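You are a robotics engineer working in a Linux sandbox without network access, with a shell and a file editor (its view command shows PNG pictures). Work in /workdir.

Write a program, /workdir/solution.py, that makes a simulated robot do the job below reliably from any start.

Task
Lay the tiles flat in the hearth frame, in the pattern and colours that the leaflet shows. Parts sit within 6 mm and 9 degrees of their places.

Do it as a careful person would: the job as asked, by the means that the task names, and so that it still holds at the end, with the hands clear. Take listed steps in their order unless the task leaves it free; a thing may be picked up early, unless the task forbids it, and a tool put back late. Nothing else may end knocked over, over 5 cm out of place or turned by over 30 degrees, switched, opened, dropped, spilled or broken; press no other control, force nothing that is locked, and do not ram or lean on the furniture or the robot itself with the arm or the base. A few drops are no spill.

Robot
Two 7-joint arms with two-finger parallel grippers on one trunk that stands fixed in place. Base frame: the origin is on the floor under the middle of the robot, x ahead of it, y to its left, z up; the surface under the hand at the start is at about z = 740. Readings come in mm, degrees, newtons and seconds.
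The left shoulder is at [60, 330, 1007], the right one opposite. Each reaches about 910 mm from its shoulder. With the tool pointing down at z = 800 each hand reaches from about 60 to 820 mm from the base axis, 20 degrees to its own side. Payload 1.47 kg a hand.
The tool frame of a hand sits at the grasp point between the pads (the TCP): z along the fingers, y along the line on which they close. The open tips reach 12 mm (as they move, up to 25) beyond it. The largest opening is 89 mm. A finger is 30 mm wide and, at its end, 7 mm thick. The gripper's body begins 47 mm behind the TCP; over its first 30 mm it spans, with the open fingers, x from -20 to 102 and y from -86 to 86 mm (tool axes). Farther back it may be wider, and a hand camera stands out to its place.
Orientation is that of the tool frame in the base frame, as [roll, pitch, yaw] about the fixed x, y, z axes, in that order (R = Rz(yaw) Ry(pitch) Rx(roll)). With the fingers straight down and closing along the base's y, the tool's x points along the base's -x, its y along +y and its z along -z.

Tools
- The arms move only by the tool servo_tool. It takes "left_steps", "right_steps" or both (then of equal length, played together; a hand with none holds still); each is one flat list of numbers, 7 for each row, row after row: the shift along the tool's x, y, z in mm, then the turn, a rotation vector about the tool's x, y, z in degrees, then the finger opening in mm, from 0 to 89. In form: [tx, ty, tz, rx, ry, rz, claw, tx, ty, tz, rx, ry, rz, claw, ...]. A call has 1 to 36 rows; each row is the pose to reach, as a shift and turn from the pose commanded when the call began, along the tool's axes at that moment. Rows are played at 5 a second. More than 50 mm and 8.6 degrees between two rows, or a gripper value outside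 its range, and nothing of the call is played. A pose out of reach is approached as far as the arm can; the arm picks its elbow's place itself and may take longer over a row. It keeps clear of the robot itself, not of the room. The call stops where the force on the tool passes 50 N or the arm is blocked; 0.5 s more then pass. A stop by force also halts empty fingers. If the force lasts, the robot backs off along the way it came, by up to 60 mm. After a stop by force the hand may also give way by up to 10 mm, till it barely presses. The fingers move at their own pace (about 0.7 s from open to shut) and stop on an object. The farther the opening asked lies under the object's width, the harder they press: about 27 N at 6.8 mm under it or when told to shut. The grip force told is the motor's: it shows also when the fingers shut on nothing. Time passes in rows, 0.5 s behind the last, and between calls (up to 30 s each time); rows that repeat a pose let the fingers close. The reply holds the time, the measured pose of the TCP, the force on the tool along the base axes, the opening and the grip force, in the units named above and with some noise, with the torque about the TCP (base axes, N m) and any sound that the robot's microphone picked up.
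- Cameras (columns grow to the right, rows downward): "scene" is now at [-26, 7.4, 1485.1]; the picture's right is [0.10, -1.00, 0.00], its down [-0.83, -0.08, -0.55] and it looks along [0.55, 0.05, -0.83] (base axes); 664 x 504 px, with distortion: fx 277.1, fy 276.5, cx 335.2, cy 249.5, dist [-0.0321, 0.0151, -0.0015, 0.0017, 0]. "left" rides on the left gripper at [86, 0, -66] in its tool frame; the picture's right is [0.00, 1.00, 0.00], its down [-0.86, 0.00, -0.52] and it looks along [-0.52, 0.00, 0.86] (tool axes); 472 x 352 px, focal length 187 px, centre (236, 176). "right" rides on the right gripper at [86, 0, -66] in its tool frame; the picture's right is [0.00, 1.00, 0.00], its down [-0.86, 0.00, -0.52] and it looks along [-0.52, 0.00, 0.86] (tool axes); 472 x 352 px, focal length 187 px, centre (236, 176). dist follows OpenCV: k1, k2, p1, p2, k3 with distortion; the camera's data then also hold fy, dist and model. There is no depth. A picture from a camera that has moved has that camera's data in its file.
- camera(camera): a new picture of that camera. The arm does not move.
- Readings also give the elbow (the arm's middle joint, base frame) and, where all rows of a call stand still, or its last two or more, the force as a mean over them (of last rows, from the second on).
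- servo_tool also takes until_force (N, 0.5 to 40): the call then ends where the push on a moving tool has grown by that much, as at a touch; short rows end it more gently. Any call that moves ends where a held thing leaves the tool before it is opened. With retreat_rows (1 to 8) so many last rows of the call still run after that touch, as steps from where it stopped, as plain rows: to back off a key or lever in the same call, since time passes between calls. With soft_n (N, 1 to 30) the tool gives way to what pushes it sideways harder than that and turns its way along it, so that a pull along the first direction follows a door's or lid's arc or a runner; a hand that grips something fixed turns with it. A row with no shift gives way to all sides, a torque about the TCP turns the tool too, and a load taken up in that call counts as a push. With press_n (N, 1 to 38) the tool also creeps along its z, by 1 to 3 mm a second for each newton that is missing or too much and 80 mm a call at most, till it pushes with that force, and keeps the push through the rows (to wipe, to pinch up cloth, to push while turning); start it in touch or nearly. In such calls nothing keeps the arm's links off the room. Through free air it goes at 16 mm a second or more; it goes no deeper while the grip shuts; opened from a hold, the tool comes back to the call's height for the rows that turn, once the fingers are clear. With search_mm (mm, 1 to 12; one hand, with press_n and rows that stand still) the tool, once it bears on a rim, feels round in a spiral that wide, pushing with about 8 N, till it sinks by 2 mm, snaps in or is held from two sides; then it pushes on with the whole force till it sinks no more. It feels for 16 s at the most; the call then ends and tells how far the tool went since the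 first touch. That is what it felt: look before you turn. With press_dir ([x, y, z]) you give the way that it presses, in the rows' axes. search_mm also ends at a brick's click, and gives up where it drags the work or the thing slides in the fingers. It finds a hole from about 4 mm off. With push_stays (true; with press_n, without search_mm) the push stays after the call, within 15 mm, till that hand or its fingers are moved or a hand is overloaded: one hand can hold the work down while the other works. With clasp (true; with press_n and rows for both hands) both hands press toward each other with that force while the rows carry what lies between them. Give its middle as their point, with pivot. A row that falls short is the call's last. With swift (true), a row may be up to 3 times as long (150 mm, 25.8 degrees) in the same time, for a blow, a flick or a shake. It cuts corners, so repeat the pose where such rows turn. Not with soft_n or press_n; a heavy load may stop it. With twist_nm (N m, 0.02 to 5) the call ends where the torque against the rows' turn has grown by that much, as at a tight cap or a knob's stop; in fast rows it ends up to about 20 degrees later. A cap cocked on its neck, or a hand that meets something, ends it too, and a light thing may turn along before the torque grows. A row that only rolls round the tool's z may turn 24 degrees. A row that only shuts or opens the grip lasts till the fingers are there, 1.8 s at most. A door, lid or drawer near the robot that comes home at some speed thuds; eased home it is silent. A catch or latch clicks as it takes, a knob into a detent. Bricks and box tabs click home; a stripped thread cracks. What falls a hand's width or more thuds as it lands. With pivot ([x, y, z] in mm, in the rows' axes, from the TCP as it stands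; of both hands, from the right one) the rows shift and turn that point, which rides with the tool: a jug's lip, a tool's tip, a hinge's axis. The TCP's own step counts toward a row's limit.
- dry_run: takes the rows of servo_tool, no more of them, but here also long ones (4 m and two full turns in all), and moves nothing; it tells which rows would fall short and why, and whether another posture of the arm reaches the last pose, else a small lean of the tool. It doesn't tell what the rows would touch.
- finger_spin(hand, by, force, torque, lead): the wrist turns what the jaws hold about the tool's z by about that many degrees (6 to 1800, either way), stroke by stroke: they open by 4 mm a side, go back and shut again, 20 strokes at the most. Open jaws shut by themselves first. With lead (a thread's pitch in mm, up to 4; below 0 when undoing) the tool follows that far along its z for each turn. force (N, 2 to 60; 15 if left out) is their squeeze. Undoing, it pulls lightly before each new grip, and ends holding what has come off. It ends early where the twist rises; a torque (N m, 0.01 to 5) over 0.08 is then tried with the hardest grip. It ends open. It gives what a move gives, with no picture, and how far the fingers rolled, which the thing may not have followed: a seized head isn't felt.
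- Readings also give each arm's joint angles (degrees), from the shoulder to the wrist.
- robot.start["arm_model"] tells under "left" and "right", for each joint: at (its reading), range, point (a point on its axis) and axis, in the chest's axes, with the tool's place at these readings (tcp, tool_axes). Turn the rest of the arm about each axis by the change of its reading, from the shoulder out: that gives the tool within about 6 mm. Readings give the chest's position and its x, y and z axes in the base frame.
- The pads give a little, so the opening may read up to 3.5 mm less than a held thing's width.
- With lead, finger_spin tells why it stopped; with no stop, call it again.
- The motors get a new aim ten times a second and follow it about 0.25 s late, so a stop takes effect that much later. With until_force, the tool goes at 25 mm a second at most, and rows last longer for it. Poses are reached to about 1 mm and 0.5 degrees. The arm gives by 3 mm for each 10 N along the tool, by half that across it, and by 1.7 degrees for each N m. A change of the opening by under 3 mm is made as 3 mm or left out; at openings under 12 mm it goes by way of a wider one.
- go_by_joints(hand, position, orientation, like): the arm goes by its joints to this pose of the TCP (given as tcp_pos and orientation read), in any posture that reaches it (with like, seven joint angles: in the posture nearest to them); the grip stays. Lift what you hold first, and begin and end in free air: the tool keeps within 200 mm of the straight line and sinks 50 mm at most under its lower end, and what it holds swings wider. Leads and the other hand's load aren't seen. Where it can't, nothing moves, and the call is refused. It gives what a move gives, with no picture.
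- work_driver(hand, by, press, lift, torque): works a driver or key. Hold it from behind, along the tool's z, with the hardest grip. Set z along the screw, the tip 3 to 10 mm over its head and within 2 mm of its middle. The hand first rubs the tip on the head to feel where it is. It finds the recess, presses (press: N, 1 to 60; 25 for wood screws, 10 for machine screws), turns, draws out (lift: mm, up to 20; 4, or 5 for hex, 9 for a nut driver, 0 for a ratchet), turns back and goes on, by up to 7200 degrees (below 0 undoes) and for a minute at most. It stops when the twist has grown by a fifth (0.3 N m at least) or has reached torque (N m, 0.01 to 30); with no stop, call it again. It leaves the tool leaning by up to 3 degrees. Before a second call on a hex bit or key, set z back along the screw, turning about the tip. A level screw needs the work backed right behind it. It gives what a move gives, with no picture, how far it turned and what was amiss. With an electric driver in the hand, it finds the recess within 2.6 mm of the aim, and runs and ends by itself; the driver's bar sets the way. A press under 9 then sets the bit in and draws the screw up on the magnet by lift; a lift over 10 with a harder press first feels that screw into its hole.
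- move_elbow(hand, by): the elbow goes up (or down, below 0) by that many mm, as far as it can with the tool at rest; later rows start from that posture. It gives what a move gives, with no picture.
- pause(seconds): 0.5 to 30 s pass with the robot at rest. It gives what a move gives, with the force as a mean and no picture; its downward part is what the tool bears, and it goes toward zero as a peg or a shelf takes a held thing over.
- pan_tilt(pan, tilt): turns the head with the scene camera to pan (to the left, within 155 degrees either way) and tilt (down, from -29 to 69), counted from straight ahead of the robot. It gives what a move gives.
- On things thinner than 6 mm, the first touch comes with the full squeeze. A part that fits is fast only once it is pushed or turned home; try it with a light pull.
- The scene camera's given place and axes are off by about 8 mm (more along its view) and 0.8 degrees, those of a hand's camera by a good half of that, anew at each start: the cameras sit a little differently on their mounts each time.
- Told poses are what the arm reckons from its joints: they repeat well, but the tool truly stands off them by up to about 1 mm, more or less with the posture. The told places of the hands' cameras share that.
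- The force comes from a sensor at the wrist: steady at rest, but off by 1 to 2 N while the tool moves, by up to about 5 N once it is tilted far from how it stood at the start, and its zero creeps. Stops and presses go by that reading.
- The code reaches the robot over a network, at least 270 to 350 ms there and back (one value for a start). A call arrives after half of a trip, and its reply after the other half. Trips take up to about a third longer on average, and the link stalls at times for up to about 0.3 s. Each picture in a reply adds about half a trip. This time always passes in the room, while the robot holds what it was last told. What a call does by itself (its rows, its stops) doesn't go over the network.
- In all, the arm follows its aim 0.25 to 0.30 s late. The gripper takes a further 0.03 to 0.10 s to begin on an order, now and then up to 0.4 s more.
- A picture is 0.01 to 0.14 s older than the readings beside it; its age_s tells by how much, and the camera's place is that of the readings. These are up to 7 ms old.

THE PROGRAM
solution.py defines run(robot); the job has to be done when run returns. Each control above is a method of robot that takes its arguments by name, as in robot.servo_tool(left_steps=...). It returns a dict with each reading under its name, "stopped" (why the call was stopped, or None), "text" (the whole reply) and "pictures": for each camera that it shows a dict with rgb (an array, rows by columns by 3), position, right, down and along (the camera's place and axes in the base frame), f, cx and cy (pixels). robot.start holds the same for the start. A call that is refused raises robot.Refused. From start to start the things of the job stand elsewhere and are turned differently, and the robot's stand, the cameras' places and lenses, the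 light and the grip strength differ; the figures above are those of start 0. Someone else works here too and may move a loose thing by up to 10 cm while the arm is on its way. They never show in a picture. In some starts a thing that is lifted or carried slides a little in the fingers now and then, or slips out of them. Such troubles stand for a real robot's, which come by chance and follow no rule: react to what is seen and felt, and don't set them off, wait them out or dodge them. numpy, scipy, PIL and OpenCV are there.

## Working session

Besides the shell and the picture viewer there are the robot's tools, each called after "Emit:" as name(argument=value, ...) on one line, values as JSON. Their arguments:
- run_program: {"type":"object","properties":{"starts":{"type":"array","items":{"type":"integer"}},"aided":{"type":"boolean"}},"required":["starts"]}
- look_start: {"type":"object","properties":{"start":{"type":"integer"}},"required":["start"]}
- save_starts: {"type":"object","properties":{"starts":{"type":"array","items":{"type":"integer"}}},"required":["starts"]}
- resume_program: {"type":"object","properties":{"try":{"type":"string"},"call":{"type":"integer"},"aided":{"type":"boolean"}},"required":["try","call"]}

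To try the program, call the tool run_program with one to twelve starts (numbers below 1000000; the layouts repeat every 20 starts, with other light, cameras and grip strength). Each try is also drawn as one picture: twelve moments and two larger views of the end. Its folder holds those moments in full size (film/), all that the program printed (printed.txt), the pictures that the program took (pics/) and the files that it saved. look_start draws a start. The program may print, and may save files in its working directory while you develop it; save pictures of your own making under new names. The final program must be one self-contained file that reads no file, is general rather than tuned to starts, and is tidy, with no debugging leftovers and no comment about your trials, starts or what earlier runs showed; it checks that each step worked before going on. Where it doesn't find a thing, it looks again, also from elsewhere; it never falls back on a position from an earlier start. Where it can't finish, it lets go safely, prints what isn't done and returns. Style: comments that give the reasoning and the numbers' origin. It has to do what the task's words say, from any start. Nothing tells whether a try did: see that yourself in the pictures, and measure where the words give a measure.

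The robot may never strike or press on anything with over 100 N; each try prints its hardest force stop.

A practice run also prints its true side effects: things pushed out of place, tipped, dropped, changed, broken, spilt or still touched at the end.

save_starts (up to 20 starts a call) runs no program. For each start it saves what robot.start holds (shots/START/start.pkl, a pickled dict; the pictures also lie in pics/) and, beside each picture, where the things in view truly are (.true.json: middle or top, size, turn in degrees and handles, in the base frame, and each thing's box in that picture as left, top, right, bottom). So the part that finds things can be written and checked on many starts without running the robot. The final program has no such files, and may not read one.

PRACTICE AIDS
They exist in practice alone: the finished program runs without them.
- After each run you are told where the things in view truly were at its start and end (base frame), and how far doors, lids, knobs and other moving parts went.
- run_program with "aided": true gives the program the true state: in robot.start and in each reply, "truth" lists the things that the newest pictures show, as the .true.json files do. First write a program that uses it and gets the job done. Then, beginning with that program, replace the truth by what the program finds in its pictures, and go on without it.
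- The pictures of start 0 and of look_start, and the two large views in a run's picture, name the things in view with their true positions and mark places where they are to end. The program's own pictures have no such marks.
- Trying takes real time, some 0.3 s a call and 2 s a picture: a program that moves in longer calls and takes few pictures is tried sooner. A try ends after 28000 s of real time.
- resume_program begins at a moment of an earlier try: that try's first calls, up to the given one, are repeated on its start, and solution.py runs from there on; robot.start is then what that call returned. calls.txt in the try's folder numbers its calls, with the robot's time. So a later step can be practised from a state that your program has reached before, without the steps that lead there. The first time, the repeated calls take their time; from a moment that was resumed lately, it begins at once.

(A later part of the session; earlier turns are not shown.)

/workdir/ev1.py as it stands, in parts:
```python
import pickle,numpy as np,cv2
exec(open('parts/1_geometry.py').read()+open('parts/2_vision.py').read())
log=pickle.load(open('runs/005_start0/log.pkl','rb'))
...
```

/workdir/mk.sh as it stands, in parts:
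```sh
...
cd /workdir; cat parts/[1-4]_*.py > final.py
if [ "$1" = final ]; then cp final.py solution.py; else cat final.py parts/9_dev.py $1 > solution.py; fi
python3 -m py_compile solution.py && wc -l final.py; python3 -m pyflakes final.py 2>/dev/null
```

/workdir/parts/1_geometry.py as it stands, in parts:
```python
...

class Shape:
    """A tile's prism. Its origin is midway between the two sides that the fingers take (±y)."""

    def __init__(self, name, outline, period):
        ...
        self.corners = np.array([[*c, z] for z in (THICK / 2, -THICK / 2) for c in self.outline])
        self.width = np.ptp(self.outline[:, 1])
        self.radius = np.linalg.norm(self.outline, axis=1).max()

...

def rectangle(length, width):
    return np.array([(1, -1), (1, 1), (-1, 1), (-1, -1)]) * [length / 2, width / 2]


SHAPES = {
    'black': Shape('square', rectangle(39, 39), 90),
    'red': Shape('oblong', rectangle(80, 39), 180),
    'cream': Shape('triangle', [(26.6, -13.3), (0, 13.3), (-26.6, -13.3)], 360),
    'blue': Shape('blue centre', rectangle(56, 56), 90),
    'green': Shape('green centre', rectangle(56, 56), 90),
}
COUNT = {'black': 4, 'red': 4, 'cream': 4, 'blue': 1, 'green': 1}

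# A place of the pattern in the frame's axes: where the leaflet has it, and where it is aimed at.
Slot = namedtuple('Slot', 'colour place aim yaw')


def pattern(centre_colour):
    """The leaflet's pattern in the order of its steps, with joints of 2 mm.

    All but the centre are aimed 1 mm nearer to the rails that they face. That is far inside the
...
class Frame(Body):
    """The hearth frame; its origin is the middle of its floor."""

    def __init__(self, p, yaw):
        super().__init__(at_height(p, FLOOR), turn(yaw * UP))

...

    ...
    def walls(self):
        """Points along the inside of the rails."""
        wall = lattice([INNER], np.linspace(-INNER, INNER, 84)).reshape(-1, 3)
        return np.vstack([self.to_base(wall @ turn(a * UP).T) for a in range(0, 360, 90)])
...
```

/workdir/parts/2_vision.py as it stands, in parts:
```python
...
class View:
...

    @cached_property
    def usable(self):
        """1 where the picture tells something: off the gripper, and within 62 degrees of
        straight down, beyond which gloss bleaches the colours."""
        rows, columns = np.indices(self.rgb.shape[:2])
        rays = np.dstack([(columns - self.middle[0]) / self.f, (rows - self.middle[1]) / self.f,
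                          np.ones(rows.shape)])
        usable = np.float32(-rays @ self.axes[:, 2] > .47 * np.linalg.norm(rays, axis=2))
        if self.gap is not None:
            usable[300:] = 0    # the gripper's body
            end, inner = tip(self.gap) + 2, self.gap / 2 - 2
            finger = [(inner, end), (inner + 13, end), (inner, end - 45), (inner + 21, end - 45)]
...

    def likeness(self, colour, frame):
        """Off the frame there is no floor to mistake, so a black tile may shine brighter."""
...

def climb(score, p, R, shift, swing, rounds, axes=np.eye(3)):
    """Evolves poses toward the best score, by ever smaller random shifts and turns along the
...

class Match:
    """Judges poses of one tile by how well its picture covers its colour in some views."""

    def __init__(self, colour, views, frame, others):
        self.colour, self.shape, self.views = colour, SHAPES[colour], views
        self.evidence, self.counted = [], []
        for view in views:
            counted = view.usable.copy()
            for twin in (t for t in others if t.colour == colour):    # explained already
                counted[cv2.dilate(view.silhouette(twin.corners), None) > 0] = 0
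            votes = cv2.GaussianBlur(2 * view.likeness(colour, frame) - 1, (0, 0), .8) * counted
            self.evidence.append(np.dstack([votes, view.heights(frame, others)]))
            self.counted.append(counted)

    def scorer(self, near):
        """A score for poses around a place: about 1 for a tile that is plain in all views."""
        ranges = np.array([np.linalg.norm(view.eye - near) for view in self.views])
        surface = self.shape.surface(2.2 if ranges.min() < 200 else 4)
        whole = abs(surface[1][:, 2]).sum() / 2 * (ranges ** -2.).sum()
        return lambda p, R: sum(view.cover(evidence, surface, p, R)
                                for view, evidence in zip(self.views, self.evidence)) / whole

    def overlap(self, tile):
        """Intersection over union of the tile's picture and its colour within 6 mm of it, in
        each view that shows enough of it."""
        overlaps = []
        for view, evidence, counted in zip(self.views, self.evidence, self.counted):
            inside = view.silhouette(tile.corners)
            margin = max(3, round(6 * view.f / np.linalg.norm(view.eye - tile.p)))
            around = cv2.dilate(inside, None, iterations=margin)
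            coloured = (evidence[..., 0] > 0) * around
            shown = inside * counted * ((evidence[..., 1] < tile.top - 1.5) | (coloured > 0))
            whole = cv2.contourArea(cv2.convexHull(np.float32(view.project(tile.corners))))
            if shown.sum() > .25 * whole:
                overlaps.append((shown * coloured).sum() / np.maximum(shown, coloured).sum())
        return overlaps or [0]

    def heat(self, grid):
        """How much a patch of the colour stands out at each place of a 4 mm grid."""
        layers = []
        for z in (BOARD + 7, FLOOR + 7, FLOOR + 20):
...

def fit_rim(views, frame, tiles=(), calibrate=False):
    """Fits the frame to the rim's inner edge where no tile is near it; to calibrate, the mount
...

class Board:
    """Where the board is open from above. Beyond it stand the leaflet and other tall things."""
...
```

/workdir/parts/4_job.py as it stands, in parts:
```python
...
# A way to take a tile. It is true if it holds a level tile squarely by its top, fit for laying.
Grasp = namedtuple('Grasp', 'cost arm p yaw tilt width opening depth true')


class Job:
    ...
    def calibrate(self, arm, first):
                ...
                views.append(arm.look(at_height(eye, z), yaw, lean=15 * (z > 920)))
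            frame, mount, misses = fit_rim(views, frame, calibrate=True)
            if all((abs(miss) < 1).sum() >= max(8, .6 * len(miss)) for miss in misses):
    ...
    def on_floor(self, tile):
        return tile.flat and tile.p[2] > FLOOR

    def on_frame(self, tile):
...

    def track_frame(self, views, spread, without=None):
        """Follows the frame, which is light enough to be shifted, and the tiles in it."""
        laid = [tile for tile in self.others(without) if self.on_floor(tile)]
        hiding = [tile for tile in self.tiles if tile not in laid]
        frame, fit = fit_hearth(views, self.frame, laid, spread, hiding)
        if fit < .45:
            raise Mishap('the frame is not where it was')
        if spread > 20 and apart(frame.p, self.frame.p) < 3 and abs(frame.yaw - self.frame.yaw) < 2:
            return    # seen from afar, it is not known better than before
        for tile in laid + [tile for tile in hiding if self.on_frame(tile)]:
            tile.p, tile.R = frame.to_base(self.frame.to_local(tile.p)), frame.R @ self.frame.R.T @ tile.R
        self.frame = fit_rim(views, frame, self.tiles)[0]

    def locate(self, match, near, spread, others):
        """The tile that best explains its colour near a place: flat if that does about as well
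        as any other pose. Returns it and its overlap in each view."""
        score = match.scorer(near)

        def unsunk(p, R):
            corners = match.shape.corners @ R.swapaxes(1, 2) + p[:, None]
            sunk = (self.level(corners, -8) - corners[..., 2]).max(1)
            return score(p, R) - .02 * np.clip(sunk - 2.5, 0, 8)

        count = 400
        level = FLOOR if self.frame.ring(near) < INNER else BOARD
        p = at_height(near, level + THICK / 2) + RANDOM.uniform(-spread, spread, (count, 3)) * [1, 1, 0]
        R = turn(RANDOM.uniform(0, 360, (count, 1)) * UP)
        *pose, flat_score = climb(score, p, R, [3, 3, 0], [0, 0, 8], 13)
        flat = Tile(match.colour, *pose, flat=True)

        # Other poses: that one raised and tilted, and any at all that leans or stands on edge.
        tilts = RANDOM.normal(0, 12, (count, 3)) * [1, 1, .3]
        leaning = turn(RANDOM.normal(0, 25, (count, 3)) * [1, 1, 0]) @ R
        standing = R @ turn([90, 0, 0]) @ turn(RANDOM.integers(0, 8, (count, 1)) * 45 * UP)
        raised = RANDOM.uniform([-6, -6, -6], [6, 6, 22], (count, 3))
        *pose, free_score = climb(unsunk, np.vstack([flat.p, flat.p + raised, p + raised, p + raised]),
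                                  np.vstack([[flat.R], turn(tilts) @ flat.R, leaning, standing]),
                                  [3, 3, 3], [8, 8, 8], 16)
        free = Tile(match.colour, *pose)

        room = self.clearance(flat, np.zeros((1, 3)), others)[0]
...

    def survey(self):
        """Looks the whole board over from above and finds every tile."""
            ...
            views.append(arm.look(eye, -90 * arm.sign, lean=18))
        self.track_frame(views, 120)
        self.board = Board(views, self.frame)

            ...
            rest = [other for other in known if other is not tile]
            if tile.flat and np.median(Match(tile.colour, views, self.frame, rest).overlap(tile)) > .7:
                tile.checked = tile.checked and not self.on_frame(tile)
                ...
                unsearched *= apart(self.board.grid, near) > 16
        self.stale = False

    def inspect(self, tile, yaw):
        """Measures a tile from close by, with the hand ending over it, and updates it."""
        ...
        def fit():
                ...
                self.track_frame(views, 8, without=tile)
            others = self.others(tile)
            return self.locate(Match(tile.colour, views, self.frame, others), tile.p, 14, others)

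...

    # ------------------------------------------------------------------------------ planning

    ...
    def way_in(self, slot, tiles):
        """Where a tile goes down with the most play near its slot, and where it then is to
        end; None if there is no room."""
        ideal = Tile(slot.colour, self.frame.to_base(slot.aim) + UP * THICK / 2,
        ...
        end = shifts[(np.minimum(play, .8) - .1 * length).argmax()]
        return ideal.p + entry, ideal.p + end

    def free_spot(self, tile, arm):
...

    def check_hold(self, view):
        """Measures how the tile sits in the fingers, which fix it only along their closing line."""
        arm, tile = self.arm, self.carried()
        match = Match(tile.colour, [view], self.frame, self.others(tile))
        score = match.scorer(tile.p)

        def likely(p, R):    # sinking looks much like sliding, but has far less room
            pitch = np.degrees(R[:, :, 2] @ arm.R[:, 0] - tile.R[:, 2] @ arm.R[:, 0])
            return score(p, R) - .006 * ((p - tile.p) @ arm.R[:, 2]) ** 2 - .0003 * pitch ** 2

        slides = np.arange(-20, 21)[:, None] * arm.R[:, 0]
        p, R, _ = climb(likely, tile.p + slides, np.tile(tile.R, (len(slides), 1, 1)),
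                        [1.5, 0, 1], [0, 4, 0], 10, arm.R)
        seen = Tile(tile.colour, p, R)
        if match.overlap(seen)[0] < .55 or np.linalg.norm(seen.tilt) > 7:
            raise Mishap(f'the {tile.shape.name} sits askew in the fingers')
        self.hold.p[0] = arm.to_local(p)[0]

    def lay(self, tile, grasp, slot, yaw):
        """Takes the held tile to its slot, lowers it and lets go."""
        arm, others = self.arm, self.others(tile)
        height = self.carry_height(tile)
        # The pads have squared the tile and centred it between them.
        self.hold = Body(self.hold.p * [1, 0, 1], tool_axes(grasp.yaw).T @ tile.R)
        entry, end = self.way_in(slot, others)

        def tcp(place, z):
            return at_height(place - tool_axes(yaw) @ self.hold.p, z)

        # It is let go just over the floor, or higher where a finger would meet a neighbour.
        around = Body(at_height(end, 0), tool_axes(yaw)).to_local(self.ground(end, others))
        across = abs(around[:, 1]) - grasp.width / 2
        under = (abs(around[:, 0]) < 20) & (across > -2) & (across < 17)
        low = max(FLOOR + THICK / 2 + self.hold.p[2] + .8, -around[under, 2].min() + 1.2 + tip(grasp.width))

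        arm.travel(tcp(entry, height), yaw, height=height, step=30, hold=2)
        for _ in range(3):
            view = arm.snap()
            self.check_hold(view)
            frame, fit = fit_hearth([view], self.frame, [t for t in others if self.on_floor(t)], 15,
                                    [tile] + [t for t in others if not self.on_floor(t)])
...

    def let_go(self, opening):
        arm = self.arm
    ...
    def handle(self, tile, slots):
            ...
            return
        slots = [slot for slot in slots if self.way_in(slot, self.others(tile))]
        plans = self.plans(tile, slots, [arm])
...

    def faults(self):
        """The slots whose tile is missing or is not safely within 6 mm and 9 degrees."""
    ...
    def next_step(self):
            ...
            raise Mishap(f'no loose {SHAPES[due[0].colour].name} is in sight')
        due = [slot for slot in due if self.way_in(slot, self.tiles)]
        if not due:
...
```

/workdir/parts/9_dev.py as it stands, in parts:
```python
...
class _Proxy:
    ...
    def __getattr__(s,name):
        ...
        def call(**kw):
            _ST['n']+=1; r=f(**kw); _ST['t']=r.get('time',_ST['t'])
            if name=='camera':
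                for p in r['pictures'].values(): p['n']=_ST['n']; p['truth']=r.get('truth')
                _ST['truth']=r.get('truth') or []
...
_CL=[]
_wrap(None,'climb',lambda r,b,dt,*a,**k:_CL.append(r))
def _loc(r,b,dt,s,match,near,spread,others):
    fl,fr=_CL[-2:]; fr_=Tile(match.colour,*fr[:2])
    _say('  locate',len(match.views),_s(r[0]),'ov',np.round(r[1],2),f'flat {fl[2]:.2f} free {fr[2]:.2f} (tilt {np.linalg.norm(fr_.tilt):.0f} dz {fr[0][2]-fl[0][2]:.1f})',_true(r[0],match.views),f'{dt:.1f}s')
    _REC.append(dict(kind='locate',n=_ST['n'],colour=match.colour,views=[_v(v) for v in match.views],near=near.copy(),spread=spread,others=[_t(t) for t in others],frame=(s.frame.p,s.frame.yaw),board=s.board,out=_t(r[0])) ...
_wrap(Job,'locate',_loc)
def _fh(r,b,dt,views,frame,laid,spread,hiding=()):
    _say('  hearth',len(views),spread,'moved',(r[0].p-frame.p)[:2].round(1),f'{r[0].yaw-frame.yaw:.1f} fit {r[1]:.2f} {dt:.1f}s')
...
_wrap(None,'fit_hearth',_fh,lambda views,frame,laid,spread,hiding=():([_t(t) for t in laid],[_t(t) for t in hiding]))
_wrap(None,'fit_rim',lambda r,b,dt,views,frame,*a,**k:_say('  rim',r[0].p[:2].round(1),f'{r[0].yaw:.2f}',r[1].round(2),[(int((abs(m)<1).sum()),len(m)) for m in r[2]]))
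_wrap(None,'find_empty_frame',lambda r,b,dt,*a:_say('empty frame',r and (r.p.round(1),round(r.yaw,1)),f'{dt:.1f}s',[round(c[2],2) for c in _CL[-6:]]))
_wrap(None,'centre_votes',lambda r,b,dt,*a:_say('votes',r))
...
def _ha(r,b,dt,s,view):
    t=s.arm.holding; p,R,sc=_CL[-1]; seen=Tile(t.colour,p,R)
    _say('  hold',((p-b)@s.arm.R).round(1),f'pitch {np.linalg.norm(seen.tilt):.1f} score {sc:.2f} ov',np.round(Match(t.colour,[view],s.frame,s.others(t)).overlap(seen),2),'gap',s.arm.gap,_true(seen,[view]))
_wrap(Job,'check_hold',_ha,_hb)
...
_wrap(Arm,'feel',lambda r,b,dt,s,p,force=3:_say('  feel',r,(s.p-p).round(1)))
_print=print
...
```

```bash
cd /workdir && cp -r parts parts_v1 && python3 - <<'E'
import re
def sub(f,a,b,cnt=1):
    s=open(f).read(); assert s.count(a)>=1,(f,a[:60]); assert cnt!=1 or s.count(a)==1,(f,a[:60],s.count(a)); open(f,'w').write(s.replace(a,b))
def between(f,a,b,new):
    s=open(f).read(); i=s.index(a); j=s.index(b,i); open(f,'w').write(s[:i]+new+s[j:])
g='parts/1_geometry.py'; v='parts/2_vision.py'; j='parts/4_job.py'
sub(g,'''class Shape:
''','''def rectangle(length, width):
    return np.array([(1, -1), (1, 1), (-1, 1), (-1, -1)]) * [length / 2, width / 2]


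def creases(outline, low, high, spacing):
    """A prism's edges in short pieces: for each its middle, its extent, and the normals of the
    two faces that meet in it. A clockwise outline gives a hollow."""
    corners = np.array([at_height(corner, low) for corner in outline])
    sides = np.roll(corners, -1, 0) - corners
    normals, rise = np.cross(sides, UP), (high - low) * UP
    pieces = []
    for corner, side, normal, before in zip(corners, sides, normals, np.roll(normals, 1, 0)):
        for start, edge, face in ((corner + rise, side, UP), (corner, side, -UP), (corner, rise, before)):
            count = round(np.linalg.norm(edge) / spacing)
            pieces += [(start + edge * (k + .5) / count, edge / count, normal, face) for k in range(count)]
    return np.array(pieces)


class Shape:
''')
sub(g,'''def rectangle(length, width):
    return np.array([(1, -1), (1, 1), (-1, 1), (-1, -1)]) * [length / 2, width / 2]


SHAPES''','SHAPES')
sub(g,'''        self.width = np.ptp(self.outline[:, 1])
''','''        self.creases = creases(self.outline, -THICK / 2, THICK / 2, 3.5)
        self.width = np.ptp(self.outline[:, 1])
''')
sub(g,"wall = lattice([INNER], np.linspace(-INNER, INNER, 84)).reshape(-1, 3)","wall = lattice([INNER], np.linspace(-INNER, INNER, 84), RIM - FLOOR).reshape(-1, 3)")
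sub(g,'''    """The hearth frame; its origin is the middle of its floor."""
''','''    """The hearth frame; its origin is the middle of its floor."""
    CREASES = np.vstack([creases(rectangle(2 * INNER, 2 * INNER)[::-1], 0, RIM - FLOOR, 5),
                         creases(rectangle(2 * OUTER, 2 * OUTER), BOARD - FLOOR, RIM - FLOOR, 5)])
''')
sub(v,'''    def likeness(self, colour, frame):''','''    @cached_property
    def gradients(self):
        """The colour gradient's products (xx, xy, yy), over its size nearby: so a sharp edge
        counts for more than a soft shadow, however strong. The 0.012 is the grain's."""
        log = np.log(self.rgb + 15)
        x, y = cv2.Sobel(log, -1, 1, 0) / 8, cv2.Sobel(log, -1, 0, 1) / 8
        products = np.dstack([(x * x).mean(2), (x * y).mean(2), (y * y).mean(2)])
        nearby = cv2.GaussianBlur(np.sqrt(products[..., 0] + products[..., 2]), (0, 0), 2.5)
        return products / (nearby[..., None] + .012) ** 2

    def likeness(self, colour, frame):''')
sub(v,'''def climb(score''','''def sharpness(views, evidence, pieces, p, R):
    """For each of many poses, how sharp the pictures are across a body's visible edges: 0.9 to
    1.3 where it truly is. Each view's evidence holds the hiding heights and where it counts."""
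    pieces, total, length = np.float32(pieces), 0, 0
    heights = R[:, 2] @ pieces[:, 0].T + p[:, 2:]
    for view, image in zip(views, evidence):
        eye = np.float32(np.einsum('kji,kj->ki', R, view.eye - p))    # in the body's axes
        rays, to_camera = pieces[:, 0] - eye[:, None], np.float32(view.axes @ R).swapaxes(1, 2)
        pixels = view.pixels(rays @ to_camera)
        dx, dy = np.moveaxis(view.pixels((rays + pieces[:, 1]) @ to_camera) - pixels, 2, 0)
        xx, xy, yy = np.moveaxis(view.read(view.gradients, pixels), 2, 0)
        hiding, counted = np.moveaxis(view.read(image, pixels)[..., -2:], 2, 0)
        facing = np.minimum(*np.einsum('kmi,mfi->fkm', rays, pieces[:, 2:])) < 0
        visible = facing * counted * (heights > hiding - 1.5)
        total += (visible * np.sqrt(abs(dy * dy * xx - 2 * dx * dy * xy + dx * dx * yy))).sum(1)
        length += (visible * np.hypot(dx, dy)).sum(1)
    return total / (length + 20)


def climb(score''')
between(v,'class Match:','    def heat(self','''class Match:
    """Judges poses of one tile in some views: its colour finds it, and its edges pin it down."""

    def __init__(self, colour, views, frame, others):
        self.colour, self.shape, self.views = colour, SHAPES[colour], views
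        self.evidence = []    # per view: the votes for the colour, the hiding heights, what counts
        for view in views:
            counted = view.usable.copy()
            for twin in (t for t in others if t.colour == colour):    # explained already
                counted[cv2.dilate(view.silhouette(twin.corners), None) > 0] = 0
            votes = cv2.GaussianBlur(2 * view.likeness(colour, frame) - 1, (0, 0), .8) * counted
            self.evidence.append(np.dstack([votes, view.heights(frame, others), counted]))

    def scorers(self, near):
        """A rough and a fine score for poses around a place. The first is about 1 for a tile
        that shows its colour in all views that have the place; the second adds its edges."""
        ranges = np.array([np.linalg.norm(view.eye - near) for view in self.views])
        shown = np.array([view.read(view.usable, view.project(near[None]))[0] for view in self.views])
        surface = self.shape.surface(2.2 if ranges.min() < 200 else 4)
        whole = abs(surface[1][:, 2]).sum() / 2 * (np.maximum(shown, .2) / ranges ** 2).sum()

        def rough(p, R):
            return sum(view.cover(evidence, surface, p, R)
                       for view, evidence in zip(self.views, self.evidence)) / whole

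        return rough, lambda p, R: rough(p, R) + self.sharpness(p, R) / 2

    def sharpness(self, p, R):
        return sharpness(self.views, self.evidence, self.shape.creases, p, R)

    def overlaps(self, tile):
        """Intersection over union of the tile's picture and its colour within 6 mm of it, in
        each view that shows enough of it."""
        overlaps = []
        for view, evidence in zip(self.views, self.evidence):
            votes, heights, counted = np.moveaxis(evidence, 2, 0)
            inside = view.silhouette(tile.corners)
            margin = max(3, round(6 * view.f / np.linalg.norm(view.eye - tile.p)))
            coloured = (votes > 0) * cv2.dilate(inside, None, iterations=margin)
            shown = inside * counted * ((heights < tile.top - 1.5) | (coloured > 0))
            whole = cv2.contourArea(cv2.convexHull(np.float32(view.project(tile.corners))))
            if shown.sum() > .25 * whole:
                overlaps.append((shown * coloured).sum() / np.maximum(shown, coloured).sum())
        return overlaps or [0]

    def certainty(self, tile):
        """About 1 for a true tile. A print on the leaflet fits only some of the views, and a
        shadow has no edges."""
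        overlap = np.percentile(self.overlaps(tile), 25)
        return overlap * self.sharpness(tile.p[None], tile.R[None])[0]

''')
between(v,'def fit_rim(','class Board:','''def fit_mount(views, frame):
    """Fits a hand camera's mount and the empty frame to the rim's inner edge. Returns both, and
    each view's misses in pixels."""
    along = np.repeat([heading(a + 90) for a in range(0, 360, 90)], 16, 0)
    outward = np.cross(along, UP)
    rim = outward * INNER + along * np.tile(np.linspace(-72, 72, 16), 4)[:, None] + UP * (RIM - FLOOR)
    clear = [cv2.erode(view.usable, None, iterations=7, borderValue=0) for view in views]

    def arrange(x):
        for view, stray in zip(views, x[9:].reshape(-1, 3)):
            view.remount(x[3:9])
            view.eye += stray
        return Frame(x, x[2])

    def misses(x):
        points = arrange(x).to_base(rim)
        return [((view.project(points) - edge) * normal).sum(1)[found]
                for view, (found, edge, normal) in zip(views, edges)]

    # The mount is told to about 5 mm and 0.5 degrees, and each posture strays by up to 1 mm.
    leeway = np.r_[100, 100, 100, 20, 20, 20, 2, 2, 2, np.ones(3 * len(views))]
    x = start = np.r_[frame.p[:2], frame.yaw, np.zeros(len(leeway) - 3)]
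    for reach in (14, 7, 3.5, 2, 1.5):
        frame = arrange(x)
        edges = [rim_edges(view, mask, frame.to_base(rim), along @ frame.R.T, outward @ frame.R.T, reach)
                 for view, mask in zip(views, clear)]
        x = least_squares(lambda x: np.r_[np.arcsinh(np.concatenate(misses(x)) * 2) / 2,
                                          (x - start) / leeway], x).x
    return x[3:9], arrange(x), misses(x)


def fit_hearth(views, frame, laid, spread, hiding):
    """Fits the frame and the tiles on its floor to the views as one rigid thing, within spread
    (mm) of where it was; by its edges too if that is little. Returns the frame and how well its
    colours fit there, from -1 to 1."""
    steps = np.arange(-OUTER + 1.5, OUTER, 3)
    points = lattice(steps, steps).reshape(-1, 3)
    for tile in laid:    # near a tile the floor and the rail are hidden, shaded or tinted
        points = points[tile.shape.outside(tile.to_local(frame.to_base(points))) > 20]
    ring = abs(points).max(1)
    floor, rails = points[(ring < INNER - 6) & (ring > 45)], points[ring > INNER] + UP * (RIM - FLOOR)
    parts = [('grey', floor, np.tile(9 * UP, (len(floor), 1))),
             ('wood', rails, np.tile(9 * UP, (len(rails), 1)))]
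    pieces = [frame.CREASES]
    for tile in laid:
        skin, areas = tile.shape.surface(3)
        parts.append((tile.colour, frame.to_local(tile.to_base(skin)), areas @ tile.R.T @ frame.R))
        pieces.append(tile.shape.creases @ tile.R.T @ frame.R)
        pieces[-1][:, 0] += frame.to_local(tile.p)

    evidence, samples = [], []    # per view and colour: the votes, and the points in plain view
    for view in views:
        heights, counted = view.heights(frame, laid), view.usable.copy()
        for tile in hiding:
            counted[cv2.dilate(view.silhouette(tile.corners), None, iterations=3) > 0] = 0
        evidence.append(np.dstack([heights, counted]))
        for colour, points, areas in (part for part in parts if len(part[1])):
            places = frame.to_base(points)
            rays = view.eye - places
            angles = (rays * (areas @ frame.R.T)).sum(1) / np.linalg.norm(rays, axis=1) ** 3
            shown = (angles > 0) & (places[:, 2] > view.read(heights, view.project(places)) - 1.5)
            if shown.any():
                votes = cv2.GaussianBlur(2 * view.likeness(colour, frame) - 1, (0, 0), 1.2)
                samples.append((view, np.dstack([votes * counted, counted]), points[shown], angles[shown]))

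    def fit(p, R):
        votes, seen = sum(np.einsum('kmi,m->ik', view.read(image, view.project(
            points @ R.swapaxes(1, 2) + p[:, None])), angles) for view, image, points, angles in samples)
        return votes / (seen + .02)

    def score(p, R):    # among poses that fit alike, the one nearest to the old wins
        edges = sharpness(views, evidence, np.vstack(pieces), p, R) if spread < 20 else 0
        return fit(p, R) + edges - .04 * (apart(p, frame.p) / spread) ** 2

    count = 100 if spread < 20 else 1000
    seeds = RANDOM.uniform(-1, 1, (2, count, 3)) * np.linspace(0, 1, count)[:, None] ** .5
    p, R, _ = climb(score, frame.p + seeds[0] * [spread, spread, 0],
                    turn(seeds[1] * UP * spread / 4) @ frame.R,
                    [min(spread / 4, 8)] * 2 + [0], [0, 0, min(spread / 6, 5)], 13)
    return Frame(p, bearing(R[:, 0])), fit(p[None], R[None])[0]


''')
sub(j,"frame, mount, misses = fit_rim(views, frame, calibrate=True)","mount, frame, misses = fit_mount(views, frame)")
between(j,'    def track_frame(','    def survey(self)','''    def track_frame(self, views, spread, without=None):
        """Follows the frame, which is light enough to be shifted, and the tiles in it."""
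        laid = [tile for tile in self.others(without) if self.on_floor(tile)]
        hiding = [tile for tile in self.tiles if tile not in laid]
        frame, fit = fit_hearth(views, self.frame, laid, spread, hiding)
        if fit < .45:
            raise Mishap('the frame is not where it was')
        for tile in self.others(self.arm.holding):
            if self.on_frame(tile):
                tile.p = frame.to_base(self.frame.to_local(tile.p))
                tile.R = frame.R @ self.frame.R.T @ tile.R
        self.frame = frame

    def locate(self, match, near, spread, others):
        """The tile that best explains the views near a place: flat if that does about as well
        as any other pose."""
        rough, fine = match.scorers(near)
        inside = self.frame.ring(near) < INNER

        def unsunk(score):
            def lessened(p, R):
                corners = match.shape.corners @ R.swapaxes(1, 2) + p[:, None]
                sunk = (self.level(corners, -8) - corners[..., 2]).max(1)
                return score(p, R) - .02 * np.clip(sunk - 2.5, 0, 8)
            return lessened

        count = 400
        p = at_height(near, (FLOOR if inside else BOARD) + THICK / 2)
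        p = p + RANDOM.uniform(-spread, spread, (count, 3)) * [1, 1, 0]
        R = turn(RANDOM.uniform(0, 360, (count, 1)) * UP)
        flat = Body(*climb(rough, p, R, [3, 3, 0], [0, 0, 8], 9)[:2])
        flat = Body(*climb(fine, flat.p, flat.R, [2, 2, 0], [0, 0, 4], 9)[:2])

        # Other poses: that one raised and tilted, and any at all that leans or stands on edge.
        tilts = RANDOM.normal(0, 12, (count, 3)) * [1, 1, .3]
        leaning = turn(RANDOM.normal(0, 25, (count, 3)) * [1, 1, 0]) @ R
        standing = R @ turn([90, 0, 0]) @ turn(RANDOM.integers(0, 8, (count, 1)) * 45 * UP)
        raised = RANDOM.uniform([-6, -6, -14], [6, 6, 22], (count, 3))
        free = Body(*climb(unsunk(rough), np.vstack([flat.p + raised, p + raised, p + raised]),
                           np.vstack([turn(tilts) @ flat.R, leaning, standing]), [3] * 3, [8] * 3, 9)[:2])
        *pose, free_score = climb(unsunk(fine), [flat.p, free.p], [flat.R, free.R], [2.5] * 3, [6] * 3, 13)
        free = Tile(match.colour, *pose)

        # A tile on top of another is as high as one in the frame.
        levels = np.array([FLOOR] if inside else [TABLE, BOARD, FLOOR]) + THICK / 2
        z = levels[abs(levels - free.p[2]).argmin()]
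        upright = turn(free.yaw * UP) if free.R[2, 2] > 0 else turn((free.yaw + 180) * UP)
        *pose, flat_score = climb(fine, [at_height(flat.p, z), at_height(free.p, z)], [flat.R, upright],
                                  [1, 1, 0], [0, 0, 2], 7)
        flat = Tile(match.colour, *pose, flat=True)
        alike = np.linalg.norm(free.tilt) < 6 and abs(free.p[2] - z) < 4
        possible = z < BOARD or self.clearance(flat, np.zeros((1, 3)), others)[0] > -2.5
        return flat if possible and (alike or flat_score > free_score - .1) else free

''')
sub(j,'''        self.track_frame(views, 120)
''','''        for spread in (120, 8):
            self.track_frame(views, spread)
''')
between(j,'            if tile.flat and np.median(Match','        self.stale = False','''            if tile.flat and Match(tile.colour, views, self.frame, rest).certainty(tile) > SURE:
                tile.checked = tile.checked and not self.on_frame(tile)
                self.tiles.append(tile)
        for colour, count in COUNT.items():
            unsearched = ramp(self.board.beyond(self.board.grid), 70, 10)
            missing, found = count - sum(tile.colour == colour for tile in self.tiles), {}
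            for _ in range(missing + 5):
                if sum(certainty > SURE for certainty in found.values()) == missing:
                    break
                others = self.tiles + list(found)
                match = Match(colour, views, self.frame, others)
                heat = match.heat(self.board.grid) * unsearched
                if heat.max() < .15:
                    break
                near = self.board.grid[np.unravel_index(heat.argmax(), heat.shape)]
                tile = self.locate(match, at_height(near, FLOOR), max(8, match.shape.radius / 2), others)
                if (certainty := match.certainty(tile)) > LIKELY:
                    found[tile] = certainty
                unsearched *= apart(self.board.grid, near) > 16
            self.tiles += sorted(found, key=found.get, reverse=True)[:missing]
''')
between(j,'    def inspect(self','    # ------------------------------------------------------------------------------ planning','''    def measure(self, tile, views, spread):
        """Finds a known tile anew in the views. Returns it as found, and the certainty."""
        match = Match(tile.colour, views, self.frame, self.others(tile))
        found = self.locate(match, tile.p, spread, self.others(tile))
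        return found, match.certainty(found)

    def update(self, tile, found, certainty):
        if certainty < LIKELY:
            self.tiles.remove(tile)
            raise Mishap(f'a {tile.shape.name} is not where it was')
        tile.p, tile.R, tile.flat, tile.checked = found.p, found.R, found.flat, True

    def inspect(self, tile, yaw):
        """Measures a tile from close by: in two views, or in four if those leave doubt."""
        z, views = max(890, tile.top + 115), []
        for pair in (((22, 0), (86, 0)), ((35, 55), (35, -55))):
            for back, sideways in pair:
                eye = tile.p + back * heading(yaw) + sideways * heading(yaw + 90)
                views.append(self.arm.look(at_height(eye, z), yaw))
            if self.on_frame(tile):
                self.track_frame(views, 8, without=tile)
            found, certainty = self.measure(tile, views, 14)
            if found.flat and certainty > SURE and apart(views[0].eye, views[1].eye) > 35:
                break
        self.update(tile, found, certainty)

''')
sub(j,'''        return tile.flat and tile.p[2] > FLOOR
''','''        return tile.flat and self.frame.ring(tile.p) < INNER
''')
between(j,'    def check_hold(','    def let_go(','''    def check_hold(self, view):
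        """Measures how the tile sits in the fingers, which let it slide across their closing line."""
        arm, tile = self.arm, self.carried()
        match = Match(tile.colour, [view], self.frame, self.others(tile))
        fine = match.scorers(tile.p)[1]

        def likely(p, R):    # sinking looks much like sliding, but has far less room
            pitch = np.degrees(R[:, :, 2] @ arm.R[:, 0] - tile.R[:, 2] @ arm.R[:, 0])
            return fine(p, R) - ((p - tile.p) @ arm.R) ** 2 @ [0, .015, .015] - .0005 * pitch ** 2

        slides = np.arange(-20, 20, .5)[:, None] * arm.R[:, 0]
        p, R, _ = climb(likely, tile.p + slides, np.tile(tile.R, (len(slides), 1, 1)),
                        [1.5, 1, 1], [0, 4, 0], 11, arm.R)
        seen = Tile(tile.colour, p, R)
        if match.certainty(seen) < LIKELY or np.linalg.norm(seen.tilt) > 7:
            raise Mishap(f'the {tile.shape.name} sits askew in the fingers')
        return arm.to_local(p)

    def lay(self, tile, grasp, slot, yaw):
        """Takes the held tile to its slot, lowers it and lets go."""
        arm, others = self.arm, self.others(tile)
        height, before = self.carry_height(tile), self.frame
        # The pads have squared the tile and centred it between them.
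        self.hold = Body(self.hold.p * [1, 0, 1], tool_axes(grasp.yaw).T @ tile.R)
        held, dodge = self.hold.p, np.zeros(3)

        def tcp(place, z):
            return at_height(place + dodge - tool_axes(yaw) @ held, z)

        arm.travel(tcp(self.way_in(slot, others)[0], height), yaw, height=height, step=30, hold=2)
        for _ in range(4):
            # Tile and frame are measured in one picture, so the arm's own error drops out.
            view = arm.snap()
            held = self.check_hold(view)
            self.track_frame([view], 8)
            yaw, before = yaw + self.frame.yaw - before.yaw, self.frame
            entry, end = self.way_in(slot, others)

            # It is let go just over the floor, or higher where a finger would meet a neighbour.
            around = Body(at_height(end, 0), tool_axes(yaw)).to_local(self.ground(end, others))
            across = abs(around[:, 1]) - grasp.width / 2
            under = (abs(around[:, 0]) < 20) & (across > -2) & (across < 17)
            low = max(FLOOR + THICK / 2 + self.hold.p[2] + .8,
                      -around[under, 2].min() + 1.2 + tip(grasp.width))

            arm.settle(tcp(entry, height - 5), yaw)
            # Coming down on the rim or on a neighbour ends 5 mm too high or more.
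            if not arm.feel(tcp(entry, low)) or arm.p[2] < low + 2.5:
                break
            arm.move(at_height(arm.p, height), hold=2)
            dodge = 2 * heading(RANDOM.uniform(0, 360))
        else:
            raise Mishap(f'the {tile.shape.name} does not go into its place')
        arm.move(tcp(end, max(low, arm.p[2])), yaw, LEVEL, step=2, hold=2)
        self.carried()
        self.let_go(grasp.width + 8)
        tile.p, tile.R, tile.flat = end, turn((self.frame.yaw + slot.yaw) * UP), True

''')
between(j,'''            others = self.others(tile)
            found, overlaps = self.locate(Match(tile.colour, views, self.frame, others), tile.p, 6''','    def faults(','''            self.update(tile, *self.measure(tile, views, 6))

''')
sub(j,'''Grasp = namedtuple('Grasp', 'cost arm p yaw tilt width opening depth true')
''','''Grasp = namedtuple('Grasp', 'cost arm p yaw tilt width opening depth true')
LIKELY, SURE = .55, .75    # certainties: below the first it is no tile, above the second it is
''')
d='parts/9_dev.py'
between(d,'def _loc(','def _fh(','''def _loc(r,b,dt,s,match,near,spread,others):
    fr,fl=_CL[-2:]; fr_=Tile(match.colour,*fr[:2])
    _say('  locate',len(match.views),_s(r),'ov',np.round(match.overlaps(r),2),f'cert {match.certainty(r):.2f} flat {fl[2]:.2f} free +{fr[2]-fl[2]:.2f} (tilt {np.linalg.norm(fr_.tilt):.0f} dz {fr[0][2]-fl[0][2]:.1f})',_true(r,match.views),f'{dt:.1f}s')
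    _REC.append(dict(kind='locate',n=_ST['n'],colour=match.colour,views=[_v(v) for v in match.views],near=near.copy(),spread=spread,others=[_t(t) for t in others],frame=(s.frame.p,s.frame.yaw),board=s.board,out=_t(r)))
_wrap(Job,'locate',_loc)
''')
between(d,"_wrap(None,'fit_rim'","_wrap(None,'find_empty","""_wrap(None,'fit_mount',lambda r,b,dt,views,frame,*a,**k:_say('  rim',r[1].p[:2].round(1),f'{r[1].yaw:.2f}',r[0].round(2),[(int((abs(m)<1).sum()),len(m)) for m in r[2]],f'{dt:.1f}s'))
""")
sub(d,"score {sc:.2f} ov',np.round(Match(t.colour,[view],s.frame,s.others(t)).overlap(seen),2)","score {sc:.2f} cert',np.round(Match(t.colour,[view],s.frame,s.others(t)).certainty(seen),2)")
sub(d,"_wrap(Arm,'feel',lambda r,b,dt,s,p,force=3:_say('  feel',r,(s.p-p).round(1)))","""def _ft(s): r=_ST['last']; return np.r_[r[s.side+'_wrist_force'],r[s.side+'_ft_torque']]
_wrap(Arm,'feel',lambda r,b,dt,s,p,force=3:_say('  feel',r,(s.p-p).round(1),*(['F',(_ft(s)-b)[:3].round(1),'T',(_ft(s)-b)[3:].round(3)] if r else [])),lambda s,p,force=3:_ft(s))""")
sub(d,"            if name=='camera':\n","            if 'left_tcp_pos' in r: _ST['last']=r\n            if name=='camera':\n")
E
./mk.sh
cat > c1.py <<'E'
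from off import *
import time
for run,cam,fr,sets in (('010_start6','right',Frame((384,148),-1),[0,8,16,24]),('010_start0','right',Frame((487,-12),1),[0]),('010_start0','left',Frame((485,-11),1),[0])):
  F=pics(run,cam)
  for s in sets:
    v0=View(pic(F[s]),gap=89); w=floor_colour(v0,fr)
    V=[View(pic(f),w,gap=89) for f in F[s+1:s+8]]; t=time.time()
    m,f2,mis=fit_mount(V,fr)
    print(run,cam,f2.p.round(1),round(f2.yaw,2),m.round(2),np.concatenate(mis).std().round(2),[(int((abs(m)<1).sum()),len(m)) for m in mis],round(time.time()-t,1))
E
python3 c1.py
```

```text
1432 final.py
010_start6 right [390.5 140.3 765. ] -0.09 [ 0.24  7.47 -5.   -0.07  0.21 -0.14] 0.13 [(64, 64), (43, 43), (47, 47), (57, 57), (47, 47), (54, 54), (43, 43)] 0.7
010_start6 right [390.4 140.4 765. ] -0.09 [ 0.33  7.35 -5.08 -0.08  0.22 -0.14] 0.14 [(64, 64), (41, 41), (41, 41), (58, 58), (47, 47), (55, 55), (45, 45)] 0.6
010_start6 right [390.5 140.3 765. ] -0.1 [ 0.48  7.36 -5.04 -0.11  0.16 -0.14] 0.14 [(64, 64), (44, 44), (48, 48), (58, 58), (48, 48), (54, 54), (43, 43)] 0.6
010_start6 right [390.4 140.3 765. ] -0.09 [ 0.37  7.36 -5.04 -0.08  0.18 -0.13] 0.14 [(64, 64), (44, 44), (48, 48), (57, 57), (47, 47), (54, 54), (42, 42)] 0.6
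010_start0 right [491.4 -10.3 765. ] -0.05 [-1.2   0.58 -1.55 -0.45  0.08 -0.4 ] 0.25 [(59, 60), (38, 38), (40, 41), (55, 56), (35, 35), (49, 50), (40, 40)] 0.6
010_start0 left [490.8  -8.7 765. ] 0.13 [-0.37  4.52 -5.09  0.17 -0.42 -0.17] 0.23 [(57, 57), (32, 32), (46, 46), (57, 57), (33, 33), (49, 49), (45, 45)] 0.7
```

```bash
cd /workdir && cat > ed.py <<'E'
g='parts/1_geometry.py'; v='parts/2_vision.py'; a='parts/3_arm.py'; j='parts/4_job.py'; d='parts/9_dev.py'
def sub(f,a,b,cnt=1):
    s=open(f).read(); assert s.count(a)>=1,(f,a[:60]); assert cnt!=1 or s.count(a)==1,(f,a[:60],s.count(a)); open(f,'w').write(s.replace(a,b))
def between(f,a,b,new):
    s=open(f).read(); i=s.index(a); j=s.index(b,i); open(f,'w').write(s[:i]+new+s[j:])
E
python3 - <<'E'
from ed import *
sub(j,'''        """Where a tile goes down with the most play near its slot, and where it then is to
        end; None if there is no room."""''','''        """Where a tile goes down with the most play near its slot, and where it then is to
        end, in the frame's axes; None if there is no room."""''')
sub(j,"        return ideal.p + entry, ideal.p + end\n","        return self.frame.to_local([ideal.p + entry, ideal.p + end])\n")
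sub(j,"        held, dodge = self.hold.p, np.zeros(3)\n","        held, dodge, way = self.hold.p, np.zeros(3), self.way_in(slot, others)\n")
sub(j,"tcp(self.way_in(slot, others)[0], height)","tcp(self.frame.to_base(way[0]), height)")
sub(j,"            entry, end = self.way_in(slot, others)\n","            entry, end = self.frame.to_base(way)\n")
sub(j,"slots = [slot for slot in slots if self.way_in(slot, self.others(tile))]","slots = [slot for slot in slots if self.way_in(slot, self.others(tile)) is not None]")
sub(j,"due = [slot for slot in due if self.way_in(slot, self.tiles)]","due = [slot for slot in due if self.way_in(slot, self.tiles) is not None]")
E
./mk.sh
```

```text
1432 final.py
```

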